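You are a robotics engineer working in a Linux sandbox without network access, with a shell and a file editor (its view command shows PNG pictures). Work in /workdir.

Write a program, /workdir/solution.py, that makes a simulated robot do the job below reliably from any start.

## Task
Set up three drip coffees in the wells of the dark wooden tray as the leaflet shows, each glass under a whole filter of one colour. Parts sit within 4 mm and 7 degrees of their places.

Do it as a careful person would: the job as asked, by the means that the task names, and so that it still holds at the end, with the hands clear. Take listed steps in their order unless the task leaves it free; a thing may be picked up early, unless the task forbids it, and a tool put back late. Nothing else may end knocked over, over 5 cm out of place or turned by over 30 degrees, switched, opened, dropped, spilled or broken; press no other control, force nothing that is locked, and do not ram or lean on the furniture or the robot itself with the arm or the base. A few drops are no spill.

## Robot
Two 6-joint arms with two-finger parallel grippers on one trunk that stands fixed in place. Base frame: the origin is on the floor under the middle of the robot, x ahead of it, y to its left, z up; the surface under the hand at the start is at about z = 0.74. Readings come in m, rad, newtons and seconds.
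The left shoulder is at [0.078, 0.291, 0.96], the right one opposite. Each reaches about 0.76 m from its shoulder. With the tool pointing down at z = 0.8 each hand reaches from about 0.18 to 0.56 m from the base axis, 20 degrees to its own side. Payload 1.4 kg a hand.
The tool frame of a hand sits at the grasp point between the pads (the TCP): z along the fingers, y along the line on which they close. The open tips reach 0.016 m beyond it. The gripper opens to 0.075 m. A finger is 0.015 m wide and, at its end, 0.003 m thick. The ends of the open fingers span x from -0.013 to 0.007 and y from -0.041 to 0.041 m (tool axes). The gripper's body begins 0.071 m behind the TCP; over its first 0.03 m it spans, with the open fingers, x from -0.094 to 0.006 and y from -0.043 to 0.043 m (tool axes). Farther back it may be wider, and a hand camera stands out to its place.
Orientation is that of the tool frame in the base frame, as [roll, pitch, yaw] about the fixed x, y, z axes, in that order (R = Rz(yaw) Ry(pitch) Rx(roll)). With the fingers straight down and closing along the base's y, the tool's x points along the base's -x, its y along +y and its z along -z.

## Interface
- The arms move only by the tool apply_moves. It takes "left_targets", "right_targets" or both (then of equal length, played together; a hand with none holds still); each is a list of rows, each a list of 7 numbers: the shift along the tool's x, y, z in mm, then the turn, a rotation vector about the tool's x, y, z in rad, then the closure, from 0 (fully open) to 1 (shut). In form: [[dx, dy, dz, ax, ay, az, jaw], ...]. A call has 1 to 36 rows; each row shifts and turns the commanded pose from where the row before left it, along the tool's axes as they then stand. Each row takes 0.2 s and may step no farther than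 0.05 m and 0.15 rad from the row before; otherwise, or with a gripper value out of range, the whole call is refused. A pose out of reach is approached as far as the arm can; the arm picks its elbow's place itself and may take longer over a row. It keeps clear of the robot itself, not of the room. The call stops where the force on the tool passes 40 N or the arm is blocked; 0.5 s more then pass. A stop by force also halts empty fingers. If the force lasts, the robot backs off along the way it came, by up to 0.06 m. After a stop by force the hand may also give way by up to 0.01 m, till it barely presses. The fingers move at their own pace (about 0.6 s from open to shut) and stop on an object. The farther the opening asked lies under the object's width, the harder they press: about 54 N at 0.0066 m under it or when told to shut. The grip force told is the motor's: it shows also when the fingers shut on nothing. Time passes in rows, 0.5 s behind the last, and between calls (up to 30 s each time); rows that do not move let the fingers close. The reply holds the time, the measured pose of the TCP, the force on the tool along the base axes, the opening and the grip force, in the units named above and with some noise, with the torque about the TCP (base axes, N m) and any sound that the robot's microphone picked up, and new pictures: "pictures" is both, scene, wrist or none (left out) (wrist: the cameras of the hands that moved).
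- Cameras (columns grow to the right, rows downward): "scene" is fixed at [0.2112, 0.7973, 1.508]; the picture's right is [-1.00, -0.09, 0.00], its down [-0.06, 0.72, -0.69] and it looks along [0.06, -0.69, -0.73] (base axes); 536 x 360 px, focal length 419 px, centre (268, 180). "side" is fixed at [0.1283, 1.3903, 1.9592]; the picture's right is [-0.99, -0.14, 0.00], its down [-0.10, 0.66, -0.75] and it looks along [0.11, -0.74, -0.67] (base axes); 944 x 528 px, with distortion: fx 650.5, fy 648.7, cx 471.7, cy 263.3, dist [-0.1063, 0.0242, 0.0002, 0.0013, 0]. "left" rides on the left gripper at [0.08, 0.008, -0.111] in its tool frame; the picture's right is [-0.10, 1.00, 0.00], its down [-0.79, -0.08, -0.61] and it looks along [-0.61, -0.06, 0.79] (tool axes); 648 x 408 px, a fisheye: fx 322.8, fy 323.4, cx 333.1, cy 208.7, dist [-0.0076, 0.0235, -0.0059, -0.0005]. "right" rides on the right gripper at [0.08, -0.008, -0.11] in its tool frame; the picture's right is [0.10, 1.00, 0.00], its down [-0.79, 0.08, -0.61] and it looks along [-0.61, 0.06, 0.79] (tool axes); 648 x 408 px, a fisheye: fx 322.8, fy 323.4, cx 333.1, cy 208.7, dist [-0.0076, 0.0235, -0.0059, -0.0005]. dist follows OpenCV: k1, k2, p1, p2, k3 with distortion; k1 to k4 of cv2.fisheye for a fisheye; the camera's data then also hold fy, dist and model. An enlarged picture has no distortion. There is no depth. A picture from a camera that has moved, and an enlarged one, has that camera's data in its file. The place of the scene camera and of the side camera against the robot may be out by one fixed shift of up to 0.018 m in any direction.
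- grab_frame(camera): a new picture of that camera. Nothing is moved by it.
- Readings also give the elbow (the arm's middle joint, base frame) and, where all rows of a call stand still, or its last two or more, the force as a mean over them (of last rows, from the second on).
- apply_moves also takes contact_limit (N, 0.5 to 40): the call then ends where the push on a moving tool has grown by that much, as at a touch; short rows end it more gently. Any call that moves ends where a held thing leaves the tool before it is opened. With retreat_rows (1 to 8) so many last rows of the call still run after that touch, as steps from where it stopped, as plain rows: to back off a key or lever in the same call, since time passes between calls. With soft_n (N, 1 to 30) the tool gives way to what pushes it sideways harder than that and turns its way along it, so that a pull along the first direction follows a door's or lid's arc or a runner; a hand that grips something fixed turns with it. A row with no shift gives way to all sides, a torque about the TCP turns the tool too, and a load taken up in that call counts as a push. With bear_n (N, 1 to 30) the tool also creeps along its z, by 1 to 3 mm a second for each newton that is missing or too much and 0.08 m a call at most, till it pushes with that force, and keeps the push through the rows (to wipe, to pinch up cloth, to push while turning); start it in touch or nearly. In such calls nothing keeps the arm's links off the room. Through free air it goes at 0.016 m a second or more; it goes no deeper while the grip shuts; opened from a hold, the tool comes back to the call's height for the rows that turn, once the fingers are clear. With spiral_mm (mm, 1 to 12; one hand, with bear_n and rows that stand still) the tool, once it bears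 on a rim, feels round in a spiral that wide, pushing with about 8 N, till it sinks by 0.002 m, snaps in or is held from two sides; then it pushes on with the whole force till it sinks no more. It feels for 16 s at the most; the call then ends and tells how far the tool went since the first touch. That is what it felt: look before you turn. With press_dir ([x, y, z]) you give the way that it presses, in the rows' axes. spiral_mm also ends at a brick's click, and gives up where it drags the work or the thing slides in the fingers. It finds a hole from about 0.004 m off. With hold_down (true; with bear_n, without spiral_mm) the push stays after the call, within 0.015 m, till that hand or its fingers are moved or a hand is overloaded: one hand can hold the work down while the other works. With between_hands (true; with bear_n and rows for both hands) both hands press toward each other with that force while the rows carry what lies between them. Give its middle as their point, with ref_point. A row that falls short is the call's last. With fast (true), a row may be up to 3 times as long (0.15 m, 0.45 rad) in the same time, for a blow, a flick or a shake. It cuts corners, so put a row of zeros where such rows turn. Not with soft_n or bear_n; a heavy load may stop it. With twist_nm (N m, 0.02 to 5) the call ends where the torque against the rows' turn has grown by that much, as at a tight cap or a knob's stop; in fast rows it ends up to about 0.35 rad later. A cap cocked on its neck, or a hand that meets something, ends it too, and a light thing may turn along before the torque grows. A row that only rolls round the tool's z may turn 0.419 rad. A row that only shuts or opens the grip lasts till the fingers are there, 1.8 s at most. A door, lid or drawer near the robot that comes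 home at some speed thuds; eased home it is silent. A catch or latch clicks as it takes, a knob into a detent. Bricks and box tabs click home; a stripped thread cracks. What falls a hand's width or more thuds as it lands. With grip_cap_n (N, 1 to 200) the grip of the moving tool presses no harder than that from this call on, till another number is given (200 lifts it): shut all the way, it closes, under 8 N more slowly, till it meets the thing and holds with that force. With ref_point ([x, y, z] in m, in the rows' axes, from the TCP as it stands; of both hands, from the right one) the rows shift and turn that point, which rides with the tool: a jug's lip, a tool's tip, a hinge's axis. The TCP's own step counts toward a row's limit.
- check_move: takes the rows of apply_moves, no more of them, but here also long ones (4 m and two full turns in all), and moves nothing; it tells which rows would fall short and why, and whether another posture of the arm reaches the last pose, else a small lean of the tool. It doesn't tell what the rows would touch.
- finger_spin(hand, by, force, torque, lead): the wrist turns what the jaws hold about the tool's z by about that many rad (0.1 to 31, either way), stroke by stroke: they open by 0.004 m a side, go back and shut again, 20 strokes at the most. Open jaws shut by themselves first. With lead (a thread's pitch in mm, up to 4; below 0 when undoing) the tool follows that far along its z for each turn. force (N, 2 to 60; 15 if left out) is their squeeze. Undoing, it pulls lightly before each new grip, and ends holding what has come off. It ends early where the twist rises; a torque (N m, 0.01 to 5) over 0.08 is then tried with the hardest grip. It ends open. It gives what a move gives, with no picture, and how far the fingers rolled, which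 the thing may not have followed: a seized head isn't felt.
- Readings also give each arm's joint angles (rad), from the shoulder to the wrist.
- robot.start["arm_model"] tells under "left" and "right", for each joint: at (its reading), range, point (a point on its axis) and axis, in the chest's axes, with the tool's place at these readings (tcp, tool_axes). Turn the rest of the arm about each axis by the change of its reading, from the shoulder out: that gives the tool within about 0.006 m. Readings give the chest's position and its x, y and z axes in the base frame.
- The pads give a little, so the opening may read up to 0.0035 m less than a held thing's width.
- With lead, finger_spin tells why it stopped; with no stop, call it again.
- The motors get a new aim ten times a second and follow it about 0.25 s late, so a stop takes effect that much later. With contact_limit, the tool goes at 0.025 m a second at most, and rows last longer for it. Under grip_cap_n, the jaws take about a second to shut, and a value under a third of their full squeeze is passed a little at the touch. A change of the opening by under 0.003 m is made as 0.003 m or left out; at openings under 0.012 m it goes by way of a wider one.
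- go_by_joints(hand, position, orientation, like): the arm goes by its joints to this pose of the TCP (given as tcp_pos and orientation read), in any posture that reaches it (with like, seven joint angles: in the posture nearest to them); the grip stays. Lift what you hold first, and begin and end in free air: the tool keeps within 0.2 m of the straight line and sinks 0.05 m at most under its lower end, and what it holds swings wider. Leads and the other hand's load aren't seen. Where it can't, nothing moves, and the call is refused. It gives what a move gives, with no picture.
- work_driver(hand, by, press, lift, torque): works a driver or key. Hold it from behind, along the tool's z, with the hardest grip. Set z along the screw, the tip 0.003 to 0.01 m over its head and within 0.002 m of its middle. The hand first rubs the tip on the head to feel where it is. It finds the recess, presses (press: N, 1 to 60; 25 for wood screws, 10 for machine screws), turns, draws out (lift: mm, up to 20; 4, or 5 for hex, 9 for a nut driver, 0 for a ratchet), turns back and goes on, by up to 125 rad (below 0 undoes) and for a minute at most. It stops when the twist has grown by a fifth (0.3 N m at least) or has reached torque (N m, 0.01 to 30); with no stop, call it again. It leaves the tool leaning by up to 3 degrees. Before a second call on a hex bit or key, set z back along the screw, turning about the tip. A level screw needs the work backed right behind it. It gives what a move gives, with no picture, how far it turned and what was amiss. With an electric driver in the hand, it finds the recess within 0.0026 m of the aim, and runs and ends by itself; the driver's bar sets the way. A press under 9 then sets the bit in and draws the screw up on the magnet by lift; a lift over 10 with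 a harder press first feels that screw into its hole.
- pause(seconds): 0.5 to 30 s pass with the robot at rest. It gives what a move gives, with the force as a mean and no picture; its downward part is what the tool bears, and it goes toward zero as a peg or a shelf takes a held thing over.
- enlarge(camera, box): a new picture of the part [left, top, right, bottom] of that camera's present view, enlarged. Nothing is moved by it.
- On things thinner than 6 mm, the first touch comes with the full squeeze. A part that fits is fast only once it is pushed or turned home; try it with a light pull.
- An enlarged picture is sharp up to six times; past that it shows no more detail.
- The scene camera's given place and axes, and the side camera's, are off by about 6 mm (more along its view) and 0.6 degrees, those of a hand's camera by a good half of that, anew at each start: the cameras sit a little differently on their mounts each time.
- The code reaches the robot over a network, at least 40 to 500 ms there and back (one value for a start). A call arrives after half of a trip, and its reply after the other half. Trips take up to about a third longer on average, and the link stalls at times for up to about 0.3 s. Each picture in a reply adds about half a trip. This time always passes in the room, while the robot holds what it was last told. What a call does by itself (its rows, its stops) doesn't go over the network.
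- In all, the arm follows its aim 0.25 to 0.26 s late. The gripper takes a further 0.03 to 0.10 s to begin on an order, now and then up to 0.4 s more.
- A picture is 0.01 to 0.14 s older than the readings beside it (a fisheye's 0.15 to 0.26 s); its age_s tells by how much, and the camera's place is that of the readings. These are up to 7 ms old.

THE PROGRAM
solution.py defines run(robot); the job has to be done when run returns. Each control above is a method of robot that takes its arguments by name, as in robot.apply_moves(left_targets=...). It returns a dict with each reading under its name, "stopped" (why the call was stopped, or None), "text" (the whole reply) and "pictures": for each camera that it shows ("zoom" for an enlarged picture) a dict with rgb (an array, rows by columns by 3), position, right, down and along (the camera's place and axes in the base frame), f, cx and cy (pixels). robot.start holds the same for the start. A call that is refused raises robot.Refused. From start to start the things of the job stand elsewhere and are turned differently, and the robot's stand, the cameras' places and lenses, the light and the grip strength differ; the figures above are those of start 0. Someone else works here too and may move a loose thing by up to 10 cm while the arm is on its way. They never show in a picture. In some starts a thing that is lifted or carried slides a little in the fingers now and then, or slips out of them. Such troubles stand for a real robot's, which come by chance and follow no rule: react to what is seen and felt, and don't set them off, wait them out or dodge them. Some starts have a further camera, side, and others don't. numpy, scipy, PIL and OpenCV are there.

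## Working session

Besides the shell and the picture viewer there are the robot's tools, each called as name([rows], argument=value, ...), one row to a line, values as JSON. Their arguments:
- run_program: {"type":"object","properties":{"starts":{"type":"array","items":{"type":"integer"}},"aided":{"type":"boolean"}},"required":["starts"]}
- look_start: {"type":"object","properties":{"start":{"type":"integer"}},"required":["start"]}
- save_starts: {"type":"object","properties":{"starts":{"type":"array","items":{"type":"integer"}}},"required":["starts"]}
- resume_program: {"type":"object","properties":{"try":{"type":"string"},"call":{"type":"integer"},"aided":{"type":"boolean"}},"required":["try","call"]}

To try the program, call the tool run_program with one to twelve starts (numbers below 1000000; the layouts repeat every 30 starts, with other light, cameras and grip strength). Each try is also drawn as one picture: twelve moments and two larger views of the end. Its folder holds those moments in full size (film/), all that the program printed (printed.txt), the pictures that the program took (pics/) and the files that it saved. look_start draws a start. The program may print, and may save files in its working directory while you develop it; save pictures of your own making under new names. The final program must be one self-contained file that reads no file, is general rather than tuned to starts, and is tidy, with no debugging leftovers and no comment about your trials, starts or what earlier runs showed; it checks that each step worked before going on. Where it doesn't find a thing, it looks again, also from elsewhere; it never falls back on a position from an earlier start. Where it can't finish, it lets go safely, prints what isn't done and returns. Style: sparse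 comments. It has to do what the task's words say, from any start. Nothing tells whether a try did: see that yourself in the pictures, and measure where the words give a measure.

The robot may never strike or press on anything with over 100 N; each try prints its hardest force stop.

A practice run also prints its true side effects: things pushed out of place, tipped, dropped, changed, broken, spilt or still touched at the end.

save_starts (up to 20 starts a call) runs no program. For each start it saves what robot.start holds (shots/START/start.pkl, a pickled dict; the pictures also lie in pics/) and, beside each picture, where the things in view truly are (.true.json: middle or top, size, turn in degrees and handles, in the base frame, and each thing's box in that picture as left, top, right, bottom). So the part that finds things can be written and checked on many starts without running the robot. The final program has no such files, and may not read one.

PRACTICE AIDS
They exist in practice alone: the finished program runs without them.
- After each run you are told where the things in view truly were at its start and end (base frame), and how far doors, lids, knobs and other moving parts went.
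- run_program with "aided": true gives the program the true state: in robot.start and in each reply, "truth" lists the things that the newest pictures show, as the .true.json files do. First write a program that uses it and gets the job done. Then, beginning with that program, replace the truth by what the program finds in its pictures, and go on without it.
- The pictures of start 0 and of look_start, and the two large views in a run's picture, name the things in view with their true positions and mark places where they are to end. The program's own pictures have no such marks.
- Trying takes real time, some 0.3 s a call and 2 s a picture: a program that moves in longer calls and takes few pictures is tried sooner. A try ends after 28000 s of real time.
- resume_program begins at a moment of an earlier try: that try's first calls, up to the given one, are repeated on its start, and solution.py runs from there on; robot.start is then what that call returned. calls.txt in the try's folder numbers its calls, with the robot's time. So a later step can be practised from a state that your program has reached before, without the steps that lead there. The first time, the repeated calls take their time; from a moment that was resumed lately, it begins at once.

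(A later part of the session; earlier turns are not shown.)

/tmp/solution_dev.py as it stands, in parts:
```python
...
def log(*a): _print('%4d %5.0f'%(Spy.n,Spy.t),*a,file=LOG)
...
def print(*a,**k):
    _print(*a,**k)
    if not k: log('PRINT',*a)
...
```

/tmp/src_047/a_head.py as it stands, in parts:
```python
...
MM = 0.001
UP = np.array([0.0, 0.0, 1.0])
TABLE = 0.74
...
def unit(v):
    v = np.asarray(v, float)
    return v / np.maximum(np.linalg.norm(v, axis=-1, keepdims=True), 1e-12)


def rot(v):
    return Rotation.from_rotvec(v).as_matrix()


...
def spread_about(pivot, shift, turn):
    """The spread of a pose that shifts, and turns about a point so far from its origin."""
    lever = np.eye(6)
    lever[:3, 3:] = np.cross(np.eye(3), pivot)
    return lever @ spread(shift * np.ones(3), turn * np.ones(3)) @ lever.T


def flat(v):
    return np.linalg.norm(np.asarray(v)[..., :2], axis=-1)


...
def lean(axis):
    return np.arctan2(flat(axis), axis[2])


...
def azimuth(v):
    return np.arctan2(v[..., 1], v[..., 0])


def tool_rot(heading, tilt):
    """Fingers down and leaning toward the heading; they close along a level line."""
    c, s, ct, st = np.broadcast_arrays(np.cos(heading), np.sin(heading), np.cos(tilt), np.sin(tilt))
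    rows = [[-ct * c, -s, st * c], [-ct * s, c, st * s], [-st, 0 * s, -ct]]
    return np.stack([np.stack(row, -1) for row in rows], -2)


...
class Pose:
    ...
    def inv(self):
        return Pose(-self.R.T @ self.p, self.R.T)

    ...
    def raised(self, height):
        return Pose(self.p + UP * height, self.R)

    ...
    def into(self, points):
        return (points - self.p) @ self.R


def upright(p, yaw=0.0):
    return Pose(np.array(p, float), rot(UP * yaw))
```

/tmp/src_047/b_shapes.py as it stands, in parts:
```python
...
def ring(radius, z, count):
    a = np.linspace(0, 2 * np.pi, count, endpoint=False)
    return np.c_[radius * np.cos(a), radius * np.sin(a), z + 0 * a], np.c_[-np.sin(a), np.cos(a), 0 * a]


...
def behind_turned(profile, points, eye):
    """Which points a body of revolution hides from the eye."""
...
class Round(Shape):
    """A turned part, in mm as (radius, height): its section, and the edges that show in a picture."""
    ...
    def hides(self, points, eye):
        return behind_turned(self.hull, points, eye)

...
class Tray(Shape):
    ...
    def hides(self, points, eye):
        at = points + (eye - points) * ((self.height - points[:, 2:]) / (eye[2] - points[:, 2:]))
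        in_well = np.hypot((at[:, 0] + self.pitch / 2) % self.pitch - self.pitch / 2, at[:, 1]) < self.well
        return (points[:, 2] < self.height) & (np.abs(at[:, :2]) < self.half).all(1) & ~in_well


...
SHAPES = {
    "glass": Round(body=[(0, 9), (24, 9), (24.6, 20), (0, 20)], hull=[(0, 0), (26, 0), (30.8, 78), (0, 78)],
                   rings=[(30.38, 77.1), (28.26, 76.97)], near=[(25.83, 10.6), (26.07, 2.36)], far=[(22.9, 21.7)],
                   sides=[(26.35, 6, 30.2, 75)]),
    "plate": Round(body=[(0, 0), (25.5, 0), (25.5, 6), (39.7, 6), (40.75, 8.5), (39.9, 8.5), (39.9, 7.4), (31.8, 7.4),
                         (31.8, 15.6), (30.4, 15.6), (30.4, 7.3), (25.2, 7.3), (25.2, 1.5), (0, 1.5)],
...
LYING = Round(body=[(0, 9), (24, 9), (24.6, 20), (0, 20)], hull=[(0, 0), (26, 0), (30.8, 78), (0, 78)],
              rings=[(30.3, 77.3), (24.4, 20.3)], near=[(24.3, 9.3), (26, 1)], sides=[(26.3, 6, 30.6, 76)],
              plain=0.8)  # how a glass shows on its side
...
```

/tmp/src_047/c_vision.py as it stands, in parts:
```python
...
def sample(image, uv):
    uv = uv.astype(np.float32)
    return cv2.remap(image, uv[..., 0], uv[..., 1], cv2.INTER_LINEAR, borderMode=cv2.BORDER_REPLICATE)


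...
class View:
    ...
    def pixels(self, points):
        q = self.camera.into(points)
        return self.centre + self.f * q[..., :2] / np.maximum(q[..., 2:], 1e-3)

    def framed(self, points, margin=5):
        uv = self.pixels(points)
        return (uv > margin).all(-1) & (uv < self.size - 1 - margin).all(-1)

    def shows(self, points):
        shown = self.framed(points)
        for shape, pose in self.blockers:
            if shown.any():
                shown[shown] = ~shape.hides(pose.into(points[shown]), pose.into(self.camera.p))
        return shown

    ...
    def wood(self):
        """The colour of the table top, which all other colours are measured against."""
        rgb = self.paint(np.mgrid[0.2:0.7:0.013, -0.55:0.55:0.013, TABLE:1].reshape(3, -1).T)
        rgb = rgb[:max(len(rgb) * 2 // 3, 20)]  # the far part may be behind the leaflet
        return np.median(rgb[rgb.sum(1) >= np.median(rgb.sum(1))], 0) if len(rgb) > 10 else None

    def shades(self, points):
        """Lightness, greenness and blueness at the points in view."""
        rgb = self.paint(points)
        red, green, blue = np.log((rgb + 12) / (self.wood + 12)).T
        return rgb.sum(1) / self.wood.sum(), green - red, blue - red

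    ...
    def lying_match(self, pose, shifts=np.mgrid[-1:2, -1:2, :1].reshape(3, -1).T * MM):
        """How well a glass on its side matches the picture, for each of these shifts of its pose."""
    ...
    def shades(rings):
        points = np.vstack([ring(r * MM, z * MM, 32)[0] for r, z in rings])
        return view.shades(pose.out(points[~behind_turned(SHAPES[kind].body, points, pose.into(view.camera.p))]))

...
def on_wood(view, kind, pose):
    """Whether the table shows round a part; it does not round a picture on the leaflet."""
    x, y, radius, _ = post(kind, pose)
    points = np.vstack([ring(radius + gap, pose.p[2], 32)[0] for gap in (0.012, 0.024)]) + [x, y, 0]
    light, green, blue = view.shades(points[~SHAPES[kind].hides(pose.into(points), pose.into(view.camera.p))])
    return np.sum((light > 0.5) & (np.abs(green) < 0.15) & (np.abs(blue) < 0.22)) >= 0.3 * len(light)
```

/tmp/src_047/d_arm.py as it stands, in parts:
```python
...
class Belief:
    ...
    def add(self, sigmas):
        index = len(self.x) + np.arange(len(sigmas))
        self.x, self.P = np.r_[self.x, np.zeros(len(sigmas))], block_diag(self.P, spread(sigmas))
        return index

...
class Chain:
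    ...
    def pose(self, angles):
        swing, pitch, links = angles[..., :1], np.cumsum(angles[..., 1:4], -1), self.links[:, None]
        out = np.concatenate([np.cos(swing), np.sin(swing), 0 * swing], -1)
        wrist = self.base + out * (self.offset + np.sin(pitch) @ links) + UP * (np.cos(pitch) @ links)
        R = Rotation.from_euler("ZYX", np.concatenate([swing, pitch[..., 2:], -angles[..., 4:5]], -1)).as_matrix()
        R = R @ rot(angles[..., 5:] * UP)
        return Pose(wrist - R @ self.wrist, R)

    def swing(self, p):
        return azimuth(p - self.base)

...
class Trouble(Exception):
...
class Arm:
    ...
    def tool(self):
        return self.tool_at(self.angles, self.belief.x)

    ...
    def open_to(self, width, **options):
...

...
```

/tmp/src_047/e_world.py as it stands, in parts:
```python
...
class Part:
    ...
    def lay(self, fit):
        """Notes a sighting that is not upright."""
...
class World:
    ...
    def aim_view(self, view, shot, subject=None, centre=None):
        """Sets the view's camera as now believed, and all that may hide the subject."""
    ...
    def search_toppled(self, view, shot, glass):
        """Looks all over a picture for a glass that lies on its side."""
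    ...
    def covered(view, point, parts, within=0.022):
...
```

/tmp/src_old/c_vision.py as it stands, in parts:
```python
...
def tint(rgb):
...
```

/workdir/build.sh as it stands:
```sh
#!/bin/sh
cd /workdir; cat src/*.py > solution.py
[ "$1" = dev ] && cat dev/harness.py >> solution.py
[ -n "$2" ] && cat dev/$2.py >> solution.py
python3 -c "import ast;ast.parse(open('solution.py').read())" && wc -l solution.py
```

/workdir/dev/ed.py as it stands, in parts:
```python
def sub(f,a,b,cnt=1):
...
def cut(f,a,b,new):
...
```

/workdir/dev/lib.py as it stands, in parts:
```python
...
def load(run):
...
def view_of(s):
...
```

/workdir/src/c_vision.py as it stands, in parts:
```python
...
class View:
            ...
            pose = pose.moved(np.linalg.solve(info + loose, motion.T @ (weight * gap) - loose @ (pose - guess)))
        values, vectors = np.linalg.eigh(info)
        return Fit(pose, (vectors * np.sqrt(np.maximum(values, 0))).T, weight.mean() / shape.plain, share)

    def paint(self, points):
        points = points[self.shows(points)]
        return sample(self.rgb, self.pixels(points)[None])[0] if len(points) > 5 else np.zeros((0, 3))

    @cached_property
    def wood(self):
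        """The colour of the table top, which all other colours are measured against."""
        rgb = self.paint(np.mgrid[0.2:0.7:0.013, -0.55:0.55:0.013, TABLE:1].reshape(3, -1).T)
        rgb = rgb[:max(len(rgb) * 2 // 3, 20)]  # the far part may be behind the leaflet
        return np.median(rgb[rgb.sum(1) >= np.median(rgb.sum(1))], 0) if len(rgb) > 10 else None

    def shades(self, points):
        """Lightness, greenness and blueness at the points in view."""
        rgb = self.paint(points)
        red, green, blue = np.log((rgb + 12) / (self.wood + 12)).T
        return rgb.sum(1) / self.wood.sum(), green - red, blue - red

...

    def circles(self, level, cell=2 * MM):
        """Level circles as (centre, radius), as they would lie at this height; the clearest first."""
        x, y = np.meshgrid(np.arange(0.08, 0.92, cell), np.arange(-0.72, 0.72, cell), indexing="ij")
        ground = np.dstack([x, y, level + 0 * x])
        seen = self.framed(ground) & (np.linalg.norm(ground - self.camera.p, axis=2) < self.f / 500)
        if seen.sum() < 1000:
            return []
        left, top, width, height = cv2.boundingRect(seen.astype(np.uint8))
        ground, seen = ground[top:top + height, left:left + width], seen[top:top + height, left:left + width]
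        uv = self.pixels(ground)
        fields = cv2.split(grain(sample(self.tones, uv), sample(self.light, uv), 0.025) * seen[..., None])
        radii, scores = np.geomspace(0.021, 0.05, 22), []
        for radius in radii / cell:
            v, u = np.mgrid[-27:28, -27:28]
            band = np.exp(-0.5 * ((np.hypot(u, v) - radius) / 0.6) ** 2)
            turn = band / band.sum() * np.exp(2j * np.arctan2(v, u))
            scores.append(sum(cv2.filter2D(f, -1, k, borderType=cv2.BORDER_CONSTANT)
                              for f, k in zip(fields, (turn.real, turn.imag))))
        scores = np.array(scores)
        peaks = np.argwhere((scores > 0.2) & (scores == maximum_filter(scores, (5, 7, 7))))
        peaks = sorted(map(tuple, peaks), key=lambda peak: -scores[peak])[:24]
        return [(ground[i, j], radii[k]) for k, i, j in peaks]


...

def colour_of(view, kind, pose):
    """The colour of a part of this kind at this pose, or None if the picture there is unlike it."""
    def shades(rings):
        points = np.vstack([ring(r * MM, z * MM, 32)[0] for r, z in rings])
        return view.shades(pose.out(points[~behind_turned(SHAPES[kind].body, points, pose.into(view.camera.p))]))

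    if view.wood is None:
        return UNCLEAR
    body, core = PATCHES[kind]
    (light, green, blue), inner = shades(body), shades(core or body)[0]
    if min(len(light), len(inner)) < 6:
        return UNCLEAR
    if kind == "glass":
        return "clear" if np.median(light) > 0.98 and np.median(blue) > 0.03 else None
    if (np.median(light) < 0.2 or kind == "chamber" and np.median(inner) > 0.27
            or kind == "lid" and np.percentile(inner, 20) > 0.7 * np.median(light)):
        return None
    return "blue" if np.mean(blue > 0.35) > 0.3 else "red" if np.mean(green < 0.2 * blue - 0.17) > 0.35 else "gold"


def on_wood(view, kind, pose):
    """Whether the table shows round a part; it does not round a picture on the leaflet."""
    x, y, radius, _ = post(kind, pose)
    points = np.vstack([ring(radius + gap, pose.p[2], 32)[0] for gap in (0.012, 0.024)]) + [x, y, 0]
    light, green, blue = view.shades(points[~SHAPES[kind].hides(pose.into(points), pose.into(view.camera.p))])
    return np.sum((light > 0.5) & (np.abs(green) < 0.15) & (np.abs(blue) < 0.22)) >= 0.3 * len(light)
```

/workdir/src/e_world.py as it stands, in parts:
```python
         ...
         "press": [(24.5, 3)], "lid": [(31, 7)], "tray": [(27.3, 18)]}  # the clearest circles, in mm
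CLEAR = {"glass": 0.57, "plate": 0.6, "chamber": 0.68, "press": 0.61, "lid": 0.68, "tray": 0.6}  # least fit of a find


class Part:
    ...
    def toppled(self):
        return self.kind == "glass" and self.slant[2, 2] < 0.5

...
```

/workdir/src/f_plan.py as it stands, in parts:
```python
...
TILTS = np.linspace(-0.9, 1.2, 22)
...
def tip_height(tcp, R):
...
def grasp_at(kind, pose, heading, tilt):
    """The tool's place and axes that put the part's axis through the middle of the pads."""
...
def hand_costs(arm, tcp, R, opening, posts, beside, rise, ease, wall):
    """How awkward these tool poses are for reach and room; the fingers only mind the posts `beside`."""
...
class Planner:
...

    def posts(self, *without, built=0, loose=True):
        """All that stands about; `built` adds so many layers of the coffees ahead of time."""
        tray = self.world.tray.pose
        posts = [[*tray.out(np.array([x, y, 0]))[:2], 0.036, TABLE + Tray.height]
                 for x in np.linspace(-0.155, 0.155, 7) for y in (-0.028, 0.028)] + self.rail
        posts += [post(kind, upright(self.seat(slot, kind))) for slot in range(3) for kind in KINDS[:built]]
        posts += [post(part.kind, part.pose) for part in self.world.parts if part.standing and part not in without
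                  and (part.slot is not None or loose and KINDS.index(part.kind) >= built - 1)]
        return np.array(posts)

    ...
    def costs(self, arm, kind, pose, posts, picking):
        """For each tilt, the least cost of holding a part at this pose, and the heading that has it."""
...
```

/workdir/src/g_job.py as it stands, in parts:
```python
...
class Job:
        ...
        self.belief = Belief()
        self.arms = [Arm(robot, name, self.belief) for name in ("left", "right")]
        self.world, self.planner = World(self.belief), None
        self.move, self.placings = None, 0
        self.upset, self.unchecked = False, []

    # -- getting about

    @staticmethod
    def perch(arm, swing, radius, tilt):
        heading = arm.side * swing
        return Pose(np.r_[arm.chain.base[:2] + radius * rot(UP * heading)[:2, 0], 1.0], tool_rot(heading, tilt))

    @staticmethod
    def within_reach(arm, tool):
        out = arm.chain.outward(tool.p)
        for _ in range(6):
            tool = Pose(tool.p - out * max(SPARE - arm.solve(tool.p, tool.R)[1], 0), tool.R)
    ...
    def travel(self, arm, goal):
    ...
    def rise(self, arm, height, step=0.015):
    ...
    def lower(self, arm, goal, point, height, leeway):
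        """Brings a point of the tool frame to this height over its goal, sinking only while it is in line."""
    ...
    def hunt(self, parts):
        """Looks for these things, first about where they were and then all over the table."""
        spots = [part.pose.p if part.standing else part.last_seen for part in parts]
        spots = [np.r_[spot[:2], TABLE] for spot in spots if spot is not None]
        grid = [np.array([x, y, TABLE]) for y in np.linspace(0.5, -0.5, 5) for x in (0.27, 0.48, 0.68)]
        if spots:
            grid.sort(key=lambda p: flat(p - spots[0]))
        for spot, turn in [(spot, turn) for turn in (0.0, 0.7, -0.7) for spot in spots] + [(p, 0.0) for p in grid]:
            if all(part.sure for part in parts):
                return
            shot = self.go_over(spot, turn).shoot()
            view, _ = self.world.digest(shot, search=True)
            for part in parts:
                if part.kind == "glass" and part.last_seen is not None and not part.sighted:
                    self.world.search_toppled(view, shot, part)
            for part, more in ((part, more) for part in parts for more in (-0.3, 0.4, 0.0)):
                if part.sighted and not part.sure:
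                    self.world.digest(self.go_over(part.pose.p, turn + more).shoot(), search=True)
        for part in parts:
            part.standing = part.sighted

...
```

```bash
cd /workdir/dev && cat x_topple.py t_top.py x_resume.py ed.py; grep -n "toppled\|LYING\|lying" ../src/*.py | cut -c1-170; cat > m_tmp.py <<'E'
from lib import *
S,R=load('051.1299'); ims=[]
for i,s in enumerate(S):
    if 491<s['n']<551 and s['file']:
        v=view_of(s); p=np.array([.482,-.185,.769])
        if v.framed(p,20) and np.linalg.norm(p-v.camera.p)<.5:
            u=v.pixels(p).astype(int); im=cv2.copyMakeBorder(cv2.imread(s['file']),80,80,80,80,0)
            c=cv2.resize(im[u[1]+20:u[1]+140,u[0]+20:u[0]+140],(240,240),interpolation=cv2.INTER_CUBIC)
            cv2.putText(c,'%d %.2f'%(i,np.linalg.norm(p-v.camera.p)),(2,14),0,.5,(0,0,0)); ims.append(c)
            T=[t for t in s['truth'] if t['name']=='gold filter chamber']
print(len(ims),T,im.shape)
ims=ims[:10]+[0*ims[0]]*(10-len(ims[:10])); cv2.imwrite('/tmp/a.png',np.vstack([np.hstack(ims[:5]),np.hstack(ims[5:])]))
E
python3 m_tmp.py
```

```text
# ---- practice only: knock parts over on purpose, to try the righting
_place=Job.place; DONE=set(); RNG=np.random.default_rng(int(time.time()))
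def place(J,m):
    part,arm=m.part,m.arm
    if part in DONE or part.kind!="glass" or part.toppled: return _place(J,m)
    DONE.add(part); posts=J.planner.posts()
    spots=J.planner.spots(.055,posts,[arm.tool.p],12) or J.planner.spots(.04,posts,[arm.tool.p],12)
    if not spots: return _place(J,m)
    for k in range(600):
        spot=spots[RNG.integers(len(spots))][0]; h=arm.chain.swing(spot)+RNG.uniform(-1.7,1.7); d=RNG.choice([-1,1])*RNG.uniform(.95,1.1)*(1.35 if part.kind=='chamber' else 1)
        R=tool_rot(h,m.tilt+d); tool=Pose(spot-R@arm.grip.out(part.shape.middle)+UP*(.055 if part.kind=='glass' else .075),R)
        if np.isfinite(hand_costs(arm,tool.p[None],R[None],.075,posts,posts,.03,.03,1.0)[0]): break
    else: return _place(J,m)
    log('DROP',part,spot,'%.1f %.1f'%(h,d))
    J.travel(arm,tool.raised(.04)); arm.straight(tool); arm.open_to(.075); J.rise(arm,.06); arm.open_to(0.)
    raise Trouble('dropped on purpose')
Job.place=place
_tasks=Job.tasks
def tasks(J):
    T=_tasks(J)
    if T and T[0][0].kind=='plate': T=[t for t in T if t[1]==1]
    if T and T[0][0].kind=='press': T=[]
    return T or ([(p,1) for p in J.world.parts if p.kind=='chamber' and p.colour=='gold' and p.slot is None and p.tries<9] if len(J.planner.stacks[1])==2 else [])
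Job.tasks=tasks
from lying import *
import time, multiprocessing as mp
cv2.setNumThreads(1)
def one(a):
    run,i=a; S,_=load(run); s=S[i]; t=[t for t in s['truth'] if t.get('tilt',0)>30][0]; kind=t['name'].split()[-1]
    v=view_of(s); v.blockers.append((Stand,upright([0,0,0]))); c=np.array(t['centre']); shape,sl=TOPPLED[kind]
    vis=v.shows(c[None])[0] and v.framed(c,40) and np.linalg.norm(c-v.camera.p)<.43
    t0=time.process_time(); H=v.toppled(kind); t1=time.process_time()
    K=[p for p in s['parts'] if p[0]!='tray' and flat(p[2]-c)>.03]
    H=[h for h in H if all(flat(h.out(shape.middle)-p[2])>.045 for p in K)]
    base=list(v.blockers); out=[]; n=0
    for r,p in enumerate(H[:15]):
        m=p.out(shape.middle)
        v.blockers=base+[(SHAPES[q[0]],Pose(q[2],q[3])) for q in K if flat(q[2]-m)<.15]
        L=np.eye(6); L[:3,3:]=skew(p.R@shape.middle)
        f=v.fit(shape,p,L@spread([.003]*3,[.02,.02,.07])@L.T)
        if f and f.share>.6:
            g=v.lying_match(kind,f.pose,np.mgrid[-1:2,-1:2,0:1].reshape(3,-1).T*.001).max()
            m=f.pose.out(shape.middle); P=np.vstack([ring(.052,0,32)[0],ring(.064,0,32)[0]])+[m[0],m[1],TABLE]; li,gr,bl=v.shades(P)
            wd=np.mean((li>.5)&(abs(gr)<.15)&(abs(bl)<.22))
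            out.append((g,f.quality,r,wd,np.linalg.norm(m-c)*1e3,np.degrees(azimuth(f.pose.R[:,2])),np.degrees(lean(f.pose.R[:,2])),(m[2]-.769)*1e3,m[0],m[1]))
    out=[o for o in out if o[3]>.3 or kind!='glass']
    out.sort(reverse=True); az=(t['yaw']+92+180)%360-180
    ok=lambda o:o[4]<15 and abs(o[5]-az)<15; good=[o for o in out if ok(o)]; bad=[o for o in out if not ok(o)]
    fm=lambda o:'m%.3f q%.2f r%d w%.2f d%.0f az%.0f l%.0f z%.0f (%.2f %.2f)'%o[0] if o else '-'
    return '%s %d %s %.2f %.0f+%.0fs | %s | %s'%(run,i,'V' if vis else '.',np.linalg.norm(c-v.camera.p),t1-t0,time.process_time()-t1,fm(good),fm(bad))
if __name__=='__main__':
    J=[(run,i) for run in sys.argv[1:] for i,s,t in lying(run)[:19]]
    with mp.Pool(2) as P:
        for r in P.imap(one,J):
            if r: print(r,flush=True)

# ---- practice only: go on from a moment at which a glass has slipped
_tasks=Job.tasks
def tasks(J):
    T=_tasks(J); return T if T and T[0][0].kind=='glass' else []
Job.tasks=tasks
_survey=Job.survey
def survey(J):
    at=J.arms[0].tool.p.copy()
    for a in J.arms:
        a.open_to(.075); a.anchor()
    J.rise(J.arms[0],.035)
    hunt=J.hunt; J.hunt=lambda ps:hunt([p for p in ps if p.kind!='glass']); _survey(J); del J.hunt
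    for p in J.world.parts:
        if p.kind=='glass' and not p.sure: p.standing=False; p.last_seen=at
Job.survey=survey
_run2=run
def run(robot):
    robot.start['pictures']=dict(robot.start['pictures'] or {})
    for c in ('left','right'): robot.start['pictures'][c]=robot.grab_frame(camera=c)['pictures'][c]
    _run2(robot)
def sub(f,a,b,cnt=1):
    s=open(f).read(); assert a in s,(f,a); open(f,'w').write(s.replace(a,b,cnt))
def cut(f,a,b,new):
    s=open(f).read(); i=s.index(a); j=s.index(b,i) if b else len(s); open(f,'w').write(s[:i]+new+s[j:])
A,B,C,D,E,F,G=['/workdir/src/'+n+'.py' for n in 'a_head b_shapes c_vision d_arm e_world f_plan g_job'.split()]
../src/b_shapes.py:162:LYING = Round(body=[(0, 9), (24, 9), (24.6, 20), (0, 20)], hull=[(0, 0), (26, 0), (30.8, 78), (0, 78)],
../src/b_shapes.py:165:LYING_LEAN = 1.51
../src/c_vision.py:151:    def lying_match(self, pose, shifts=np.mgrid[-1:2, -1:2, :1].reshape(3, -1).T * MM):
../src/c_vision.py:160:            points, along = (v[::3] for v in LYING.edges(eye))
../src/c_vision.py:166:    def lying_glasses(self, cell=0.05):
../src/c_vision.py:167:        """Poses at which a glass lying on the table would match the picture; the clearest first."""
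../src/c_vision.py:172:            for R in rot(ring(1.0, 0.0, 48)[1] * LYING_LEAN):
../src/c_vision.py:173:                match = self.lying_match(Pose(spot - R @ LYING.middle, R), shifts)
../src/c_vision.py:174:                found.append((match.max(), Pose(spot - R @ LYING.middle + shifts[match.argmax()], R)))
../src/e_world.py:36:    def toppled(self):
../src/e_world.py:41:        return LYING if self.toppled else SHAPES[self.kind]
../src/e_world.py:163:        if part.toppled:
../src/e_world.py:164:            return part.sure or view.lying_match(fit.pose).max() > 0.1
../src/e_world.py:244:    def search_toppled(self, view, shot, glass):
../src/e_world.py:248:        guesses = view.lying_glasses() if view.wood is not None else []
../src/e_world.py:249:        free = (pose for pose in guesses if not self.covered(view, pose.out(LYING.middle), others, 0.04))
../src/e_world.py:253:            fit = view.fit(LYING, guess, spread_about(guess.R @ LYING.middle, 0.003, np.array([0.02, 0.02, 0.07])))
../src/e_world.py:255:                score = fit.quality * view.lying_match(fit.pose).max()
../src/g_job.py:158:                    self.world.search_toppled(view, shot, part)
../src/g_job.py:213:                 for turn in (-0.3, 0.3, -0.6, 0.6, -0.9, 0.9) if arm.load.toppled]
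../src/g_job.py:260:        arm.open_to(0.0, grip_cap_n=35 if part.toppled else 20)
8 [{'name': 'gold filter chamber', 'centre': [0.51, -0.195, 0.769], 'size': [0.058, 0.059, 0.056], 'yaw': -25.0, 'tilt': 88, 'foot_top_z': [0.727, 0.81]}] (808, 808, 3)
```

View /tmp/a.png

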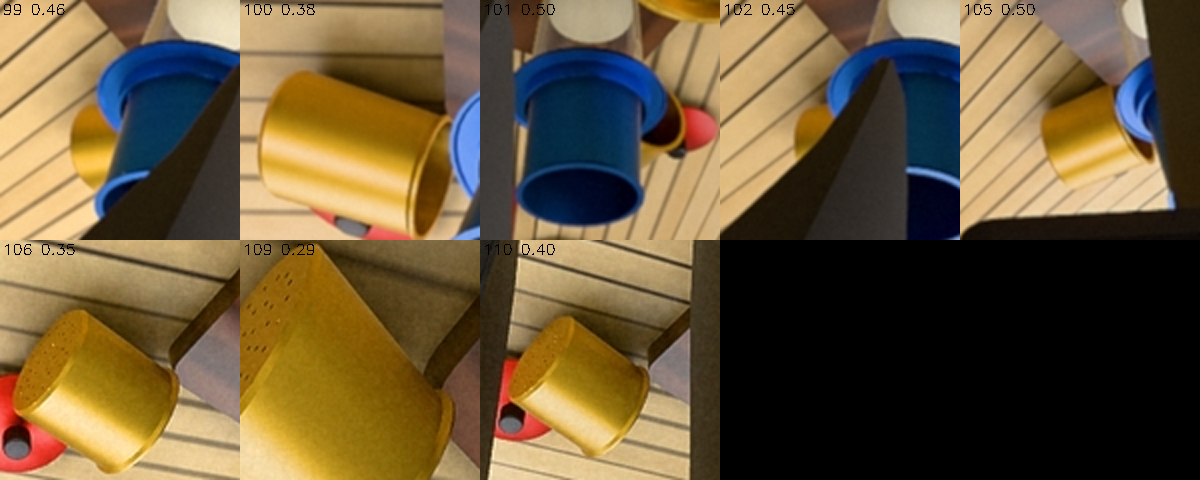

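```bash
cd /workdir/dev && cat lying.py; grep -l "DROP.*chamber" ../runs/*/log.txt; cat > m_tmp.py <<'E'
from lib import *
import collections
for f in sorted(glob.glob('/workdir/runs/*/shots.pkl')):
    try: S=pickle.load(open(f,'rb'))
    except Exception: continue
    S=S[0] if isinstance(S,tuple) else S
    c=collections.Counter((t['name'],t['tilt']) for s in S if isinstance(s,dict) for t in s.get('truth',[]) if t.get('tilt',0)>60 and t['centre'][2]<.775 and 'glass' not in t['name'])
    if c: print(f[14:-10],dict(c),len(glob.glob(f[:-9]+'pics/*')))
E
python3 m_tmp.py; df -h /workdir | tail -1
```

```text
from lib import *
def lying(run):
    S,_=load(run); out=[]
    for i,s in enumerate(S):
        for t in s['truth']:
            if t.get('tilt',0)>30 and s['pic']['f']<600 and t['name'].split()[-1] in KINDS: out.append((i,s,t))
    return out
if __name__=='__main__':
    ims=[]
    for run in ('025.28','020.112'):
        L=lying(run); print(run,len(L),L[0][2]); n=0
        for i,s,t in L:
            v=view_of(s); c=np.array(t['centre'])
            if v.shows(c[None])[0] and v.framed(c,50) and n<8:
                u=v.pixels(c).astype(int); im=cv2.copyMakeBorder(cv2.imread(s['file']),100,100,100,100,0)[u[1]+10:u[1]+190,u[0]+10:u[0]+190]
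                im=cv2.resize(im,None,fx=1.5,fy=1.5,interpolation=cv2.INTER_CUBIC); cv2.putText(im,str(i),(5,18),0,.6,(255,255,255),2); ims.append(im); n+=1
    cv2.imwrite('/workdir/v/show.png',mont(ims,4))
../runs/026_start112/log.txt
../runs/026_start28/log.txt
../runs/030_start10/log.txt
../runs/030_start17/log.txt
../runs/030_start21/log.txt
../runs/030_start44/log.txt
030_start17 {('gold filter chamber', 180): 34} 280
030_start21 {('gold filter chamber', 172): 30} 274
030_start44 {('gold filter chamber', 180): 107} 412
051_start1299 {('gold filter chamber', 88): 108} 434
/dev/vda        252G   18G   65G  22% /
```

```bash
cd /workdir/dev && cp -r ../src /tmp/src_051 && cat > m_tmp.py <<'E'
from ed import *
cut(B,'LYING = Round(','\n\ndef post','''LYING = {  # how a part shows on its side
    "glass": Round(body=[(0, 9), (24, 9), (24.6, 20), (0, 20)], hull=[(0, 0), (26, 0), (30.8, 78), (0, 78)],
                   rings=[(30.3, 77.3), (24.4, 20.3)], near=[(24.3, 9.3), (26, 1)], sides=[(26.3, 6, 30.6, 76)],
                   plain=0.8),
    "chamber": SHAPES["chamber"],
}
LYING_LEAN = 1.52
''')
cut(C,'    def shades(self, points):','    @cached_property\n    def lone_edges','''    def shades(self, rgb):
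        """Lightness, greenness and blueness."""
        red, green, blue = np.moveaxis(np.log((rgb + 12) / (self.wood + 12)), -1, 0)
        return rgb.sum(-1) / self.wood.sum(), green - red, blue - red

''')
cut(C,'    def lying_match(','    def circles','''    def lying_match(self, part, pose, shifts=np.mgrid[-1:2, -1:2, :1].reshape(3, -1).T * MM):
        """How well a part on its side matches the picture, for each of these shifts of its pose."""
        shape, eye, arc = LYING[part.kind], pose.into(self.camera.p), ring(0.025, 0, 20)[0]
        arc = arc[arc @ unit(eye * [1, 1, 0]) > 0.01]

        def paint(points):
            return sample(self.rgb, self.pixels(pose.out(points) + shifts[:, None]))

        if part.kind == "glass":
            foot, milk, wall = (np.log(paint(arc + UP * z)[..., 2] + 12) for z in (0.0055, 0.0145, 0.026))
            match = np.clip((milk - np.maximum(foot, wall)) / 0.15, -0.5, 1).mean(1)
        else:
            wall, *hue = self.shades(paint(np.vstack([arc + UP * z for z in (0.008, 0.028, 0.048)])))
            mouth = eye[2] > shape.middle[2]
            end = self.shades(paint(ring(0.012, shape.height * mouth, 6)[0]))[0]
            dark = np.clip(2 - 3 * end.mean(1) / wall.mean(1), 0, 1)
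            shown = np.clip(5 * abs(unit(eye - shape.middle)[2]) - 0.5, 0, 0.8)
            match = tints(*hue)[part.colour].mean(1) * (1 - shown * np.abs(dark - mouth))
        likely = match > 0.3
        if likely.any():
            points, along = (v[::3] for v in shape.edges(eye))
            u, v = unit(self.pixels(pose.out(points + along * 1e-4)) - self.pixels(pose.out(points))).T
            edges = sample(self.lone_edges, self.pixels(pose.out(points) + shifts[likely, None]))
            match[likely] *= (edges * np.c_[v * v - u * u, -2 * u * v]).sum(2).mean(1)
        return match * likely

    def lying_poses(self, part, cell=0.05):
        """Poses at which a part lying on the table would match the picture; the clearest first."""
        shifts = np.mgrid[-0.5:0.5:26j, -0.5:0.5:26j, 0:1].reshape(3, -1).T * cell
        spots = np.mgrid[0.2:0.8:cell, -0.65:0.66:cell, TABLE + 0.029:1].reshape(3, -1).T
        found = []
        for spot in spots[self.shows(spots) & (np.linalg.norm(spots - self.camera.p, axis=1) < 0.42)]:
            for R in rot(ring(1.0, 0.0, 48)[1] * LYING_LEAN):
                foot = spot - R @ LYING[part.kind].middle
                match = self.lying_match(part, Pose(foot, R), shifts)
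                found.append((match.max(), Pose(foot + shifts[match.argmax()], R)))
        return [pose for match, pose in sorted(found, key=lambda entry: -entry[0]) if match > 0]

''')
sub(C,'''def colour_of(view''','''def tints(green, blue):
    red = green < 0.2 * blue - 0.17
    return {"red": red, "gold": ~red & (blue < -0.2), "blue": blue > 0.35}


def colour_of(view''')
sub(C,'''        return view.shades(pose.out(points[~behind_turned(SHAPES[kind].body, points, pose.into(view.camera.p))]))
''','''        hidden = behind_turned(SHAPES[kind].body, points, pose.into(view.camera.p))
        return view.shades(view.paint(pose.out(points[~hidden])))
''')
sub(C,'''    return "blue" if np.mean(blue > 0.35) > 0.3 else "red" if np.mean(green < 0.2 * blue - 0.17) > 0.35 else "gold"
''','''    tint = tints(green, blue)
    return "blue" if tint["blue"].mean() > 0.3 else "red" if tint["red"].mean() > 0.35 else "gold"
''')
sub(C,'''    light, green, blue = view.shades(points[~SHAPES[kind].hides(pose.into(points), pose.into(view.camera.p))])
''','''    hidden = SHAPES[kind].hides(pose.into(points), pose.into(view.camera.p))
    light, green, blue = view.shades(view.paint(points[~hidden]))
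''')
sub(E,'''self.kind == "glass" and self.slant[2, 2] < 0.5''','''self.kind in LYING and self.slant[2, 2] < 0.5''')
sub(E,'''return LYING if self.toppled else SHAPES[self.kind]''','''return (LYING if self.toppled else SHAPES)[self.kind]''')
sub(E,'''view.lying_match(fit.pose).max() > 0.1''','''view.lying_match(part, fit.pose).max() > 0.1''')
cut(E,'    def search_toppled(','    @staticmethod\n    def covered','''    def search_toppled(self, view, shot, part):
        """Looks all over a picture for a part that lies on its side."""
        self.aim_view(view, shot)
        shape, others = LYING[part.kind], [other for other in self.parts if other.standing and other is not part]
        guesses = view.lying_poses(part) if view.wood is not None else []
        free = (pose for pose in guesses if not self.covered(view, pose.out(shape.middle), others, 0.04))
        best = 0.07
        for guess in islice(free, 20):
            self.aim_view(view, shot, part, guess.p)
            fit = view.fit(shape, guess, spread_about(guess.R @ shape.middle, 0.003, np.array([0.02, 0.02, 0.07])))
            if fit and fit.share > 0.6 and fit.quality > 0.45 and on_wood(view, part.kind, fit.pose):
                score = fit.quality * view.lying_match(part, fit.pose).max()
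                if score > best:
                    best = score
                    part.lay(fit)

''')
sub(G,'''if part.kind == "glass" and part.last_seen''','''if part.kind in LYING and part.last_seen''')
E
python3 m_tmp.py; grep -n "shades(" ../src/*.py | cut -c1-140
cat > x_lay.py <<'E'

# ---- practice only: lay chambers on their side on purpose, to try the righting
_pick=Job.pick; DONE=set(); RNG=np.random.default_rng(int(time.time()*1e3)%2**31)
def pick(J,m):
    part=m.part; P=J.planner
    if part in DONE or part.kind!='chamber' or part.toppled: return _pick(J,m)
    DONE.add(part); posts=P.posts(part)
    C={a:P.costs(a,'chamber',part.pose,posts,True) for a in J.arms}
    spots=P.spots(.045,posts,[part.pose.p],14) or P.spots(.03,posts,[part.pose.p],14); sign=RNG.choice([-1,1])
    for k in range(1500):
        if k==900: sign=-sign
        arm=J.arms[RNG.integers(2)]; ti=RNG.integers(14,20) if sign<0 else RNG.integers(3,9); cost,H=C[arm]
        if not np.isfinite(cost[ti]) or not spots: continue
        grip=Pose(*grasp_at('chamber',part.pose,H[ti],TILTS[ti])).inv()@part.pose
        spot=spots[RNG.integers(len(spots))][0]; h=arm.chain.swing(spot)+RNG.uniform(-1.7,1.7)
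        R=tool_rot(h,TILTS[ti]+sign*1.25); tool=Pose(spot-R@grip.out(part.shape.middle)+UP*.039,R)
        if tip_height(tool.p,R)>TABLE+.006 and hand_costs(arm,tool.p[None],R[None],.075,posts,posts,.03,.03,1.0)[0]<3: break
    else: return _pick(J,m)
    J.move=replace(m,arm=arm,tilt=TILTS[ti],pick=H[ti]); _pick(J,J.move)
    if not arm.load: DONE.remove(part); return
    log('DROP',part,spot*1e3,'%.1f %d'%(h,sign))
    J.travel(arm,tool.raised(.04)); J.lower(arm,tool,np.zeros(3),0.,lambda h:.005); arm.open_to(.075); J.rise(arm,.06); arm.open_to(0.)
    raise Trouble('dropped on purpose')
Job.pick=pick
_tasks=Job.tasks
def tasks(J):
    T=_tasks(J); return [] if T and T[0][0].kind=='press' else T
Job.tasks=tasks
E
cat > t_lie.py <<'E'
from lib import *
import time, multiprocessing as mp, types
cv2.setNumThreads(1)
def one(a):
    run,i,t=a; S,_=load(run); s=S[i]; col=t['name'].split()[0]; part=types.SimpleNamespace(kind='chamber',colour=col); shape=LYING['chamber']
    v=view_of(s); v.blockers.append((Stand,upright([0,0,0]))); c=np.array(t['centre'])
    K=[p for p in s['parts'] if p[0]!='tray' and (p[0],p[1])!=('chamber',col)]
    base=list(v.blockers); near=lambda m:[(SHAPES[q[0]],Pose(q[2],q[3])) for q in K if flat(q[2]-m)<.2]
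    v.blockers=base+near(c); vis=v.shows(c+np.vstack([ring(.025,0,12)[0]])).mean()*(np.linalg.norm(c-v.camera.p)<.43); v.blockers=base
    if v.wood is None: return
    t0=time.process_time(); H=v.lying_poses(part); t1=time.process_time()
    H=[h for h in H if all(np.linalg.norm(np.cross(q[2]+SHAPES[q[0]].middle-v.camera.p,unit(h.out(shape.middle)-v.camera.p)))>.04 for q in K)]
    out=[]
    for r,p in enumerate(H[:20]):
        v.blockers=base+near(p.p)
        f=v.fit(shape,p,spread_about(p.R@shape.middle,.003,np.array([.02,.02,.07])))
        if f and f.share>.6:
            g=v.lying_match(part,f.pose).max(); m=f.pose.out(shape.middle)
            out.append((g*f.quality,g,f.quality,r,on_wood(v,'chamber',f.pose),np.linalg.norm(m-c)*1e3,np.degrees(azimuth(f.pose.R[:,2])),np.degrees(lean(f.pose.R[:,2])),unit(f.pose.into(v.camera.p)-shape.middle)[2]))
    out.sort(reverse=True)
    if not out: return '%s %d %s v%.1f -'%(run,i,col[0],vis) if vis>.5 else None
    same=lambda o:o[5]<20 and np.cos(np.radians(o[6]-out[0][6]))>.9
    fm=lambda o:'s%.2f m%.2f q%.2f r%d w%d d%.0f az%.0f l%.0f e%.2f'%o[0] if o else '-'
    if vis>.5 or out[0][0]>.05: return '%s %d %s v%.1f y%d %.0fs | %s | %s'%(run,i,col[0],vis,t['yaw'],t1-t0,fm(out),fm([o for o in out[1:] if not same(o)]))
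if __name__=='__main__':
    J=[(run,i,t) for run in sys.argv[2:] for i,s in enumerate(load(run)[0]) if s['pic']['f']<600 for t in s['truth'] if 'chamber' in t['name'] and 80<t['tilt']<100 and t['centre'][2]<.775][:int(sys.argv[1])]
    with mp.Pool(2) as P:
        for r in P.imap(one,J):
            if r: print(r,flush=True)
E
python3 t_lie.py 16 051.1299
```

```text
../src/c_vision.py:139:    def shades(self, rgb):
../src/c_vision.py:162:            wall, *hue = self.shades(paint(np.vstack([arc + UP * z for z in (0.008, 0.028, 0.048)])))
../src/c_vision.py:164:            end = self.shades(paint(ring(0.012, shape.height * mouth, 6)[0]))[0]
../src/c_vision.py:228:    def shades(rings):
../src/c_vision.py:231:        return view.shades(view.paint(pose.out(points[~hidden])))
../src/c_vision.py:236:    (light, green, blue), inner = shades(body), shades(core or body)[0]
../src/c_vision.py:253:    light, green, blue = view.shades(view.paint(points[~hidden]))
051.1299 100 g v1.0 y-25 3s | s0.08 m0.19 q0.39 r15 w1 d36 az-33 l87 e-0.62 | s0.07 m0.18 q0.37 r0 w1 d39 az-44 l86 e-0.62
051.1299 101 g v0.0 y-25 3s | s0.11 m0.16 q0.67 r0 w1 d254 az180 l87 e0.09 | s0.10 m0.15 q0.66 r2 w1 d263 az180 l87 e0.09
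051.1299 102 g v0.0 y-25 3s | s0.06 m0.14 q0.43 r0 w1 d194 az-90 l88 e-0.67 | s0.05 m0.13 q0.42 r8 w1 d192 az-90 l90 e-0.70
051.1299 104 g v0.0 y-25 3s | s0.05 m0.14 q0.38 r0 w1 d604 az91 l87 e-0.32 | s0.05 m0.13 q0.37 r2 w1 d385 az71 l89 e0.08
051.1299 105 g v0.0 y-25 3s | s0.09 m0.14 q0.59 r18 w1 d428 az-1 l90 e0.09 | s0.07 m0.13 q0.57 r19 w1 d428 az-1 l89 e0.09
051.1299 106 g v1.0 y-25 3s | s0.36 m0.41 q0.87 r1 w1 d9 az66 l89 e-0.38 | s0.10 m0.23 q0.45 r18 w1 d22 az90 l87 e-0.19
051.1299 109 g v1.0 y-25 3s | s0.33 m0.41 q0.79 r0 w1 d10 az66 l89 e-0.35 | s0.14 m0.29 q0.47 r17 w1 d13 az153 l90 e0.11
051.1299 110 g v1.0 y-25 3s | s0.33 m0.39 q0.87 r2 w1 d9 az66 l89 e-0.37 | s0.10 m0.22 q0.47 r14 w1 d30 az89 l86 e-0.12
051.1299 113 g v0.0 y-25 2s | s0.06 m0.11 q0.52 r1 w1 d627 az0 l90 e0.08 | s0.05 m0.09 q0.58 r19 w1 d624 az0 l90 e0.08
```

```bash
cd /workdir/dev && cat > m_tmp.py <<'E'
from ed import *
sub(E,'''# least fit of a find
''','''# least fit of a find
CLEAR_LYING = {"glass": 0.07, "chamber": 0.16}  # least fit times match
''')
sub(E,'''view.lying_match(part, fit.pose).max() > 0.1''','''view.lying_match(part, fit.pose).max() > 1.4 * CLEAR_LYING[part.kind]''')
sub(E,'''        best = 0.07
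''','''        best = CLEAR_LYING[part.kind]
''')
E
python3 m_tmp.py; cd ..; ./build.sh dev x_lay
```

```text
1924 solution.py
```

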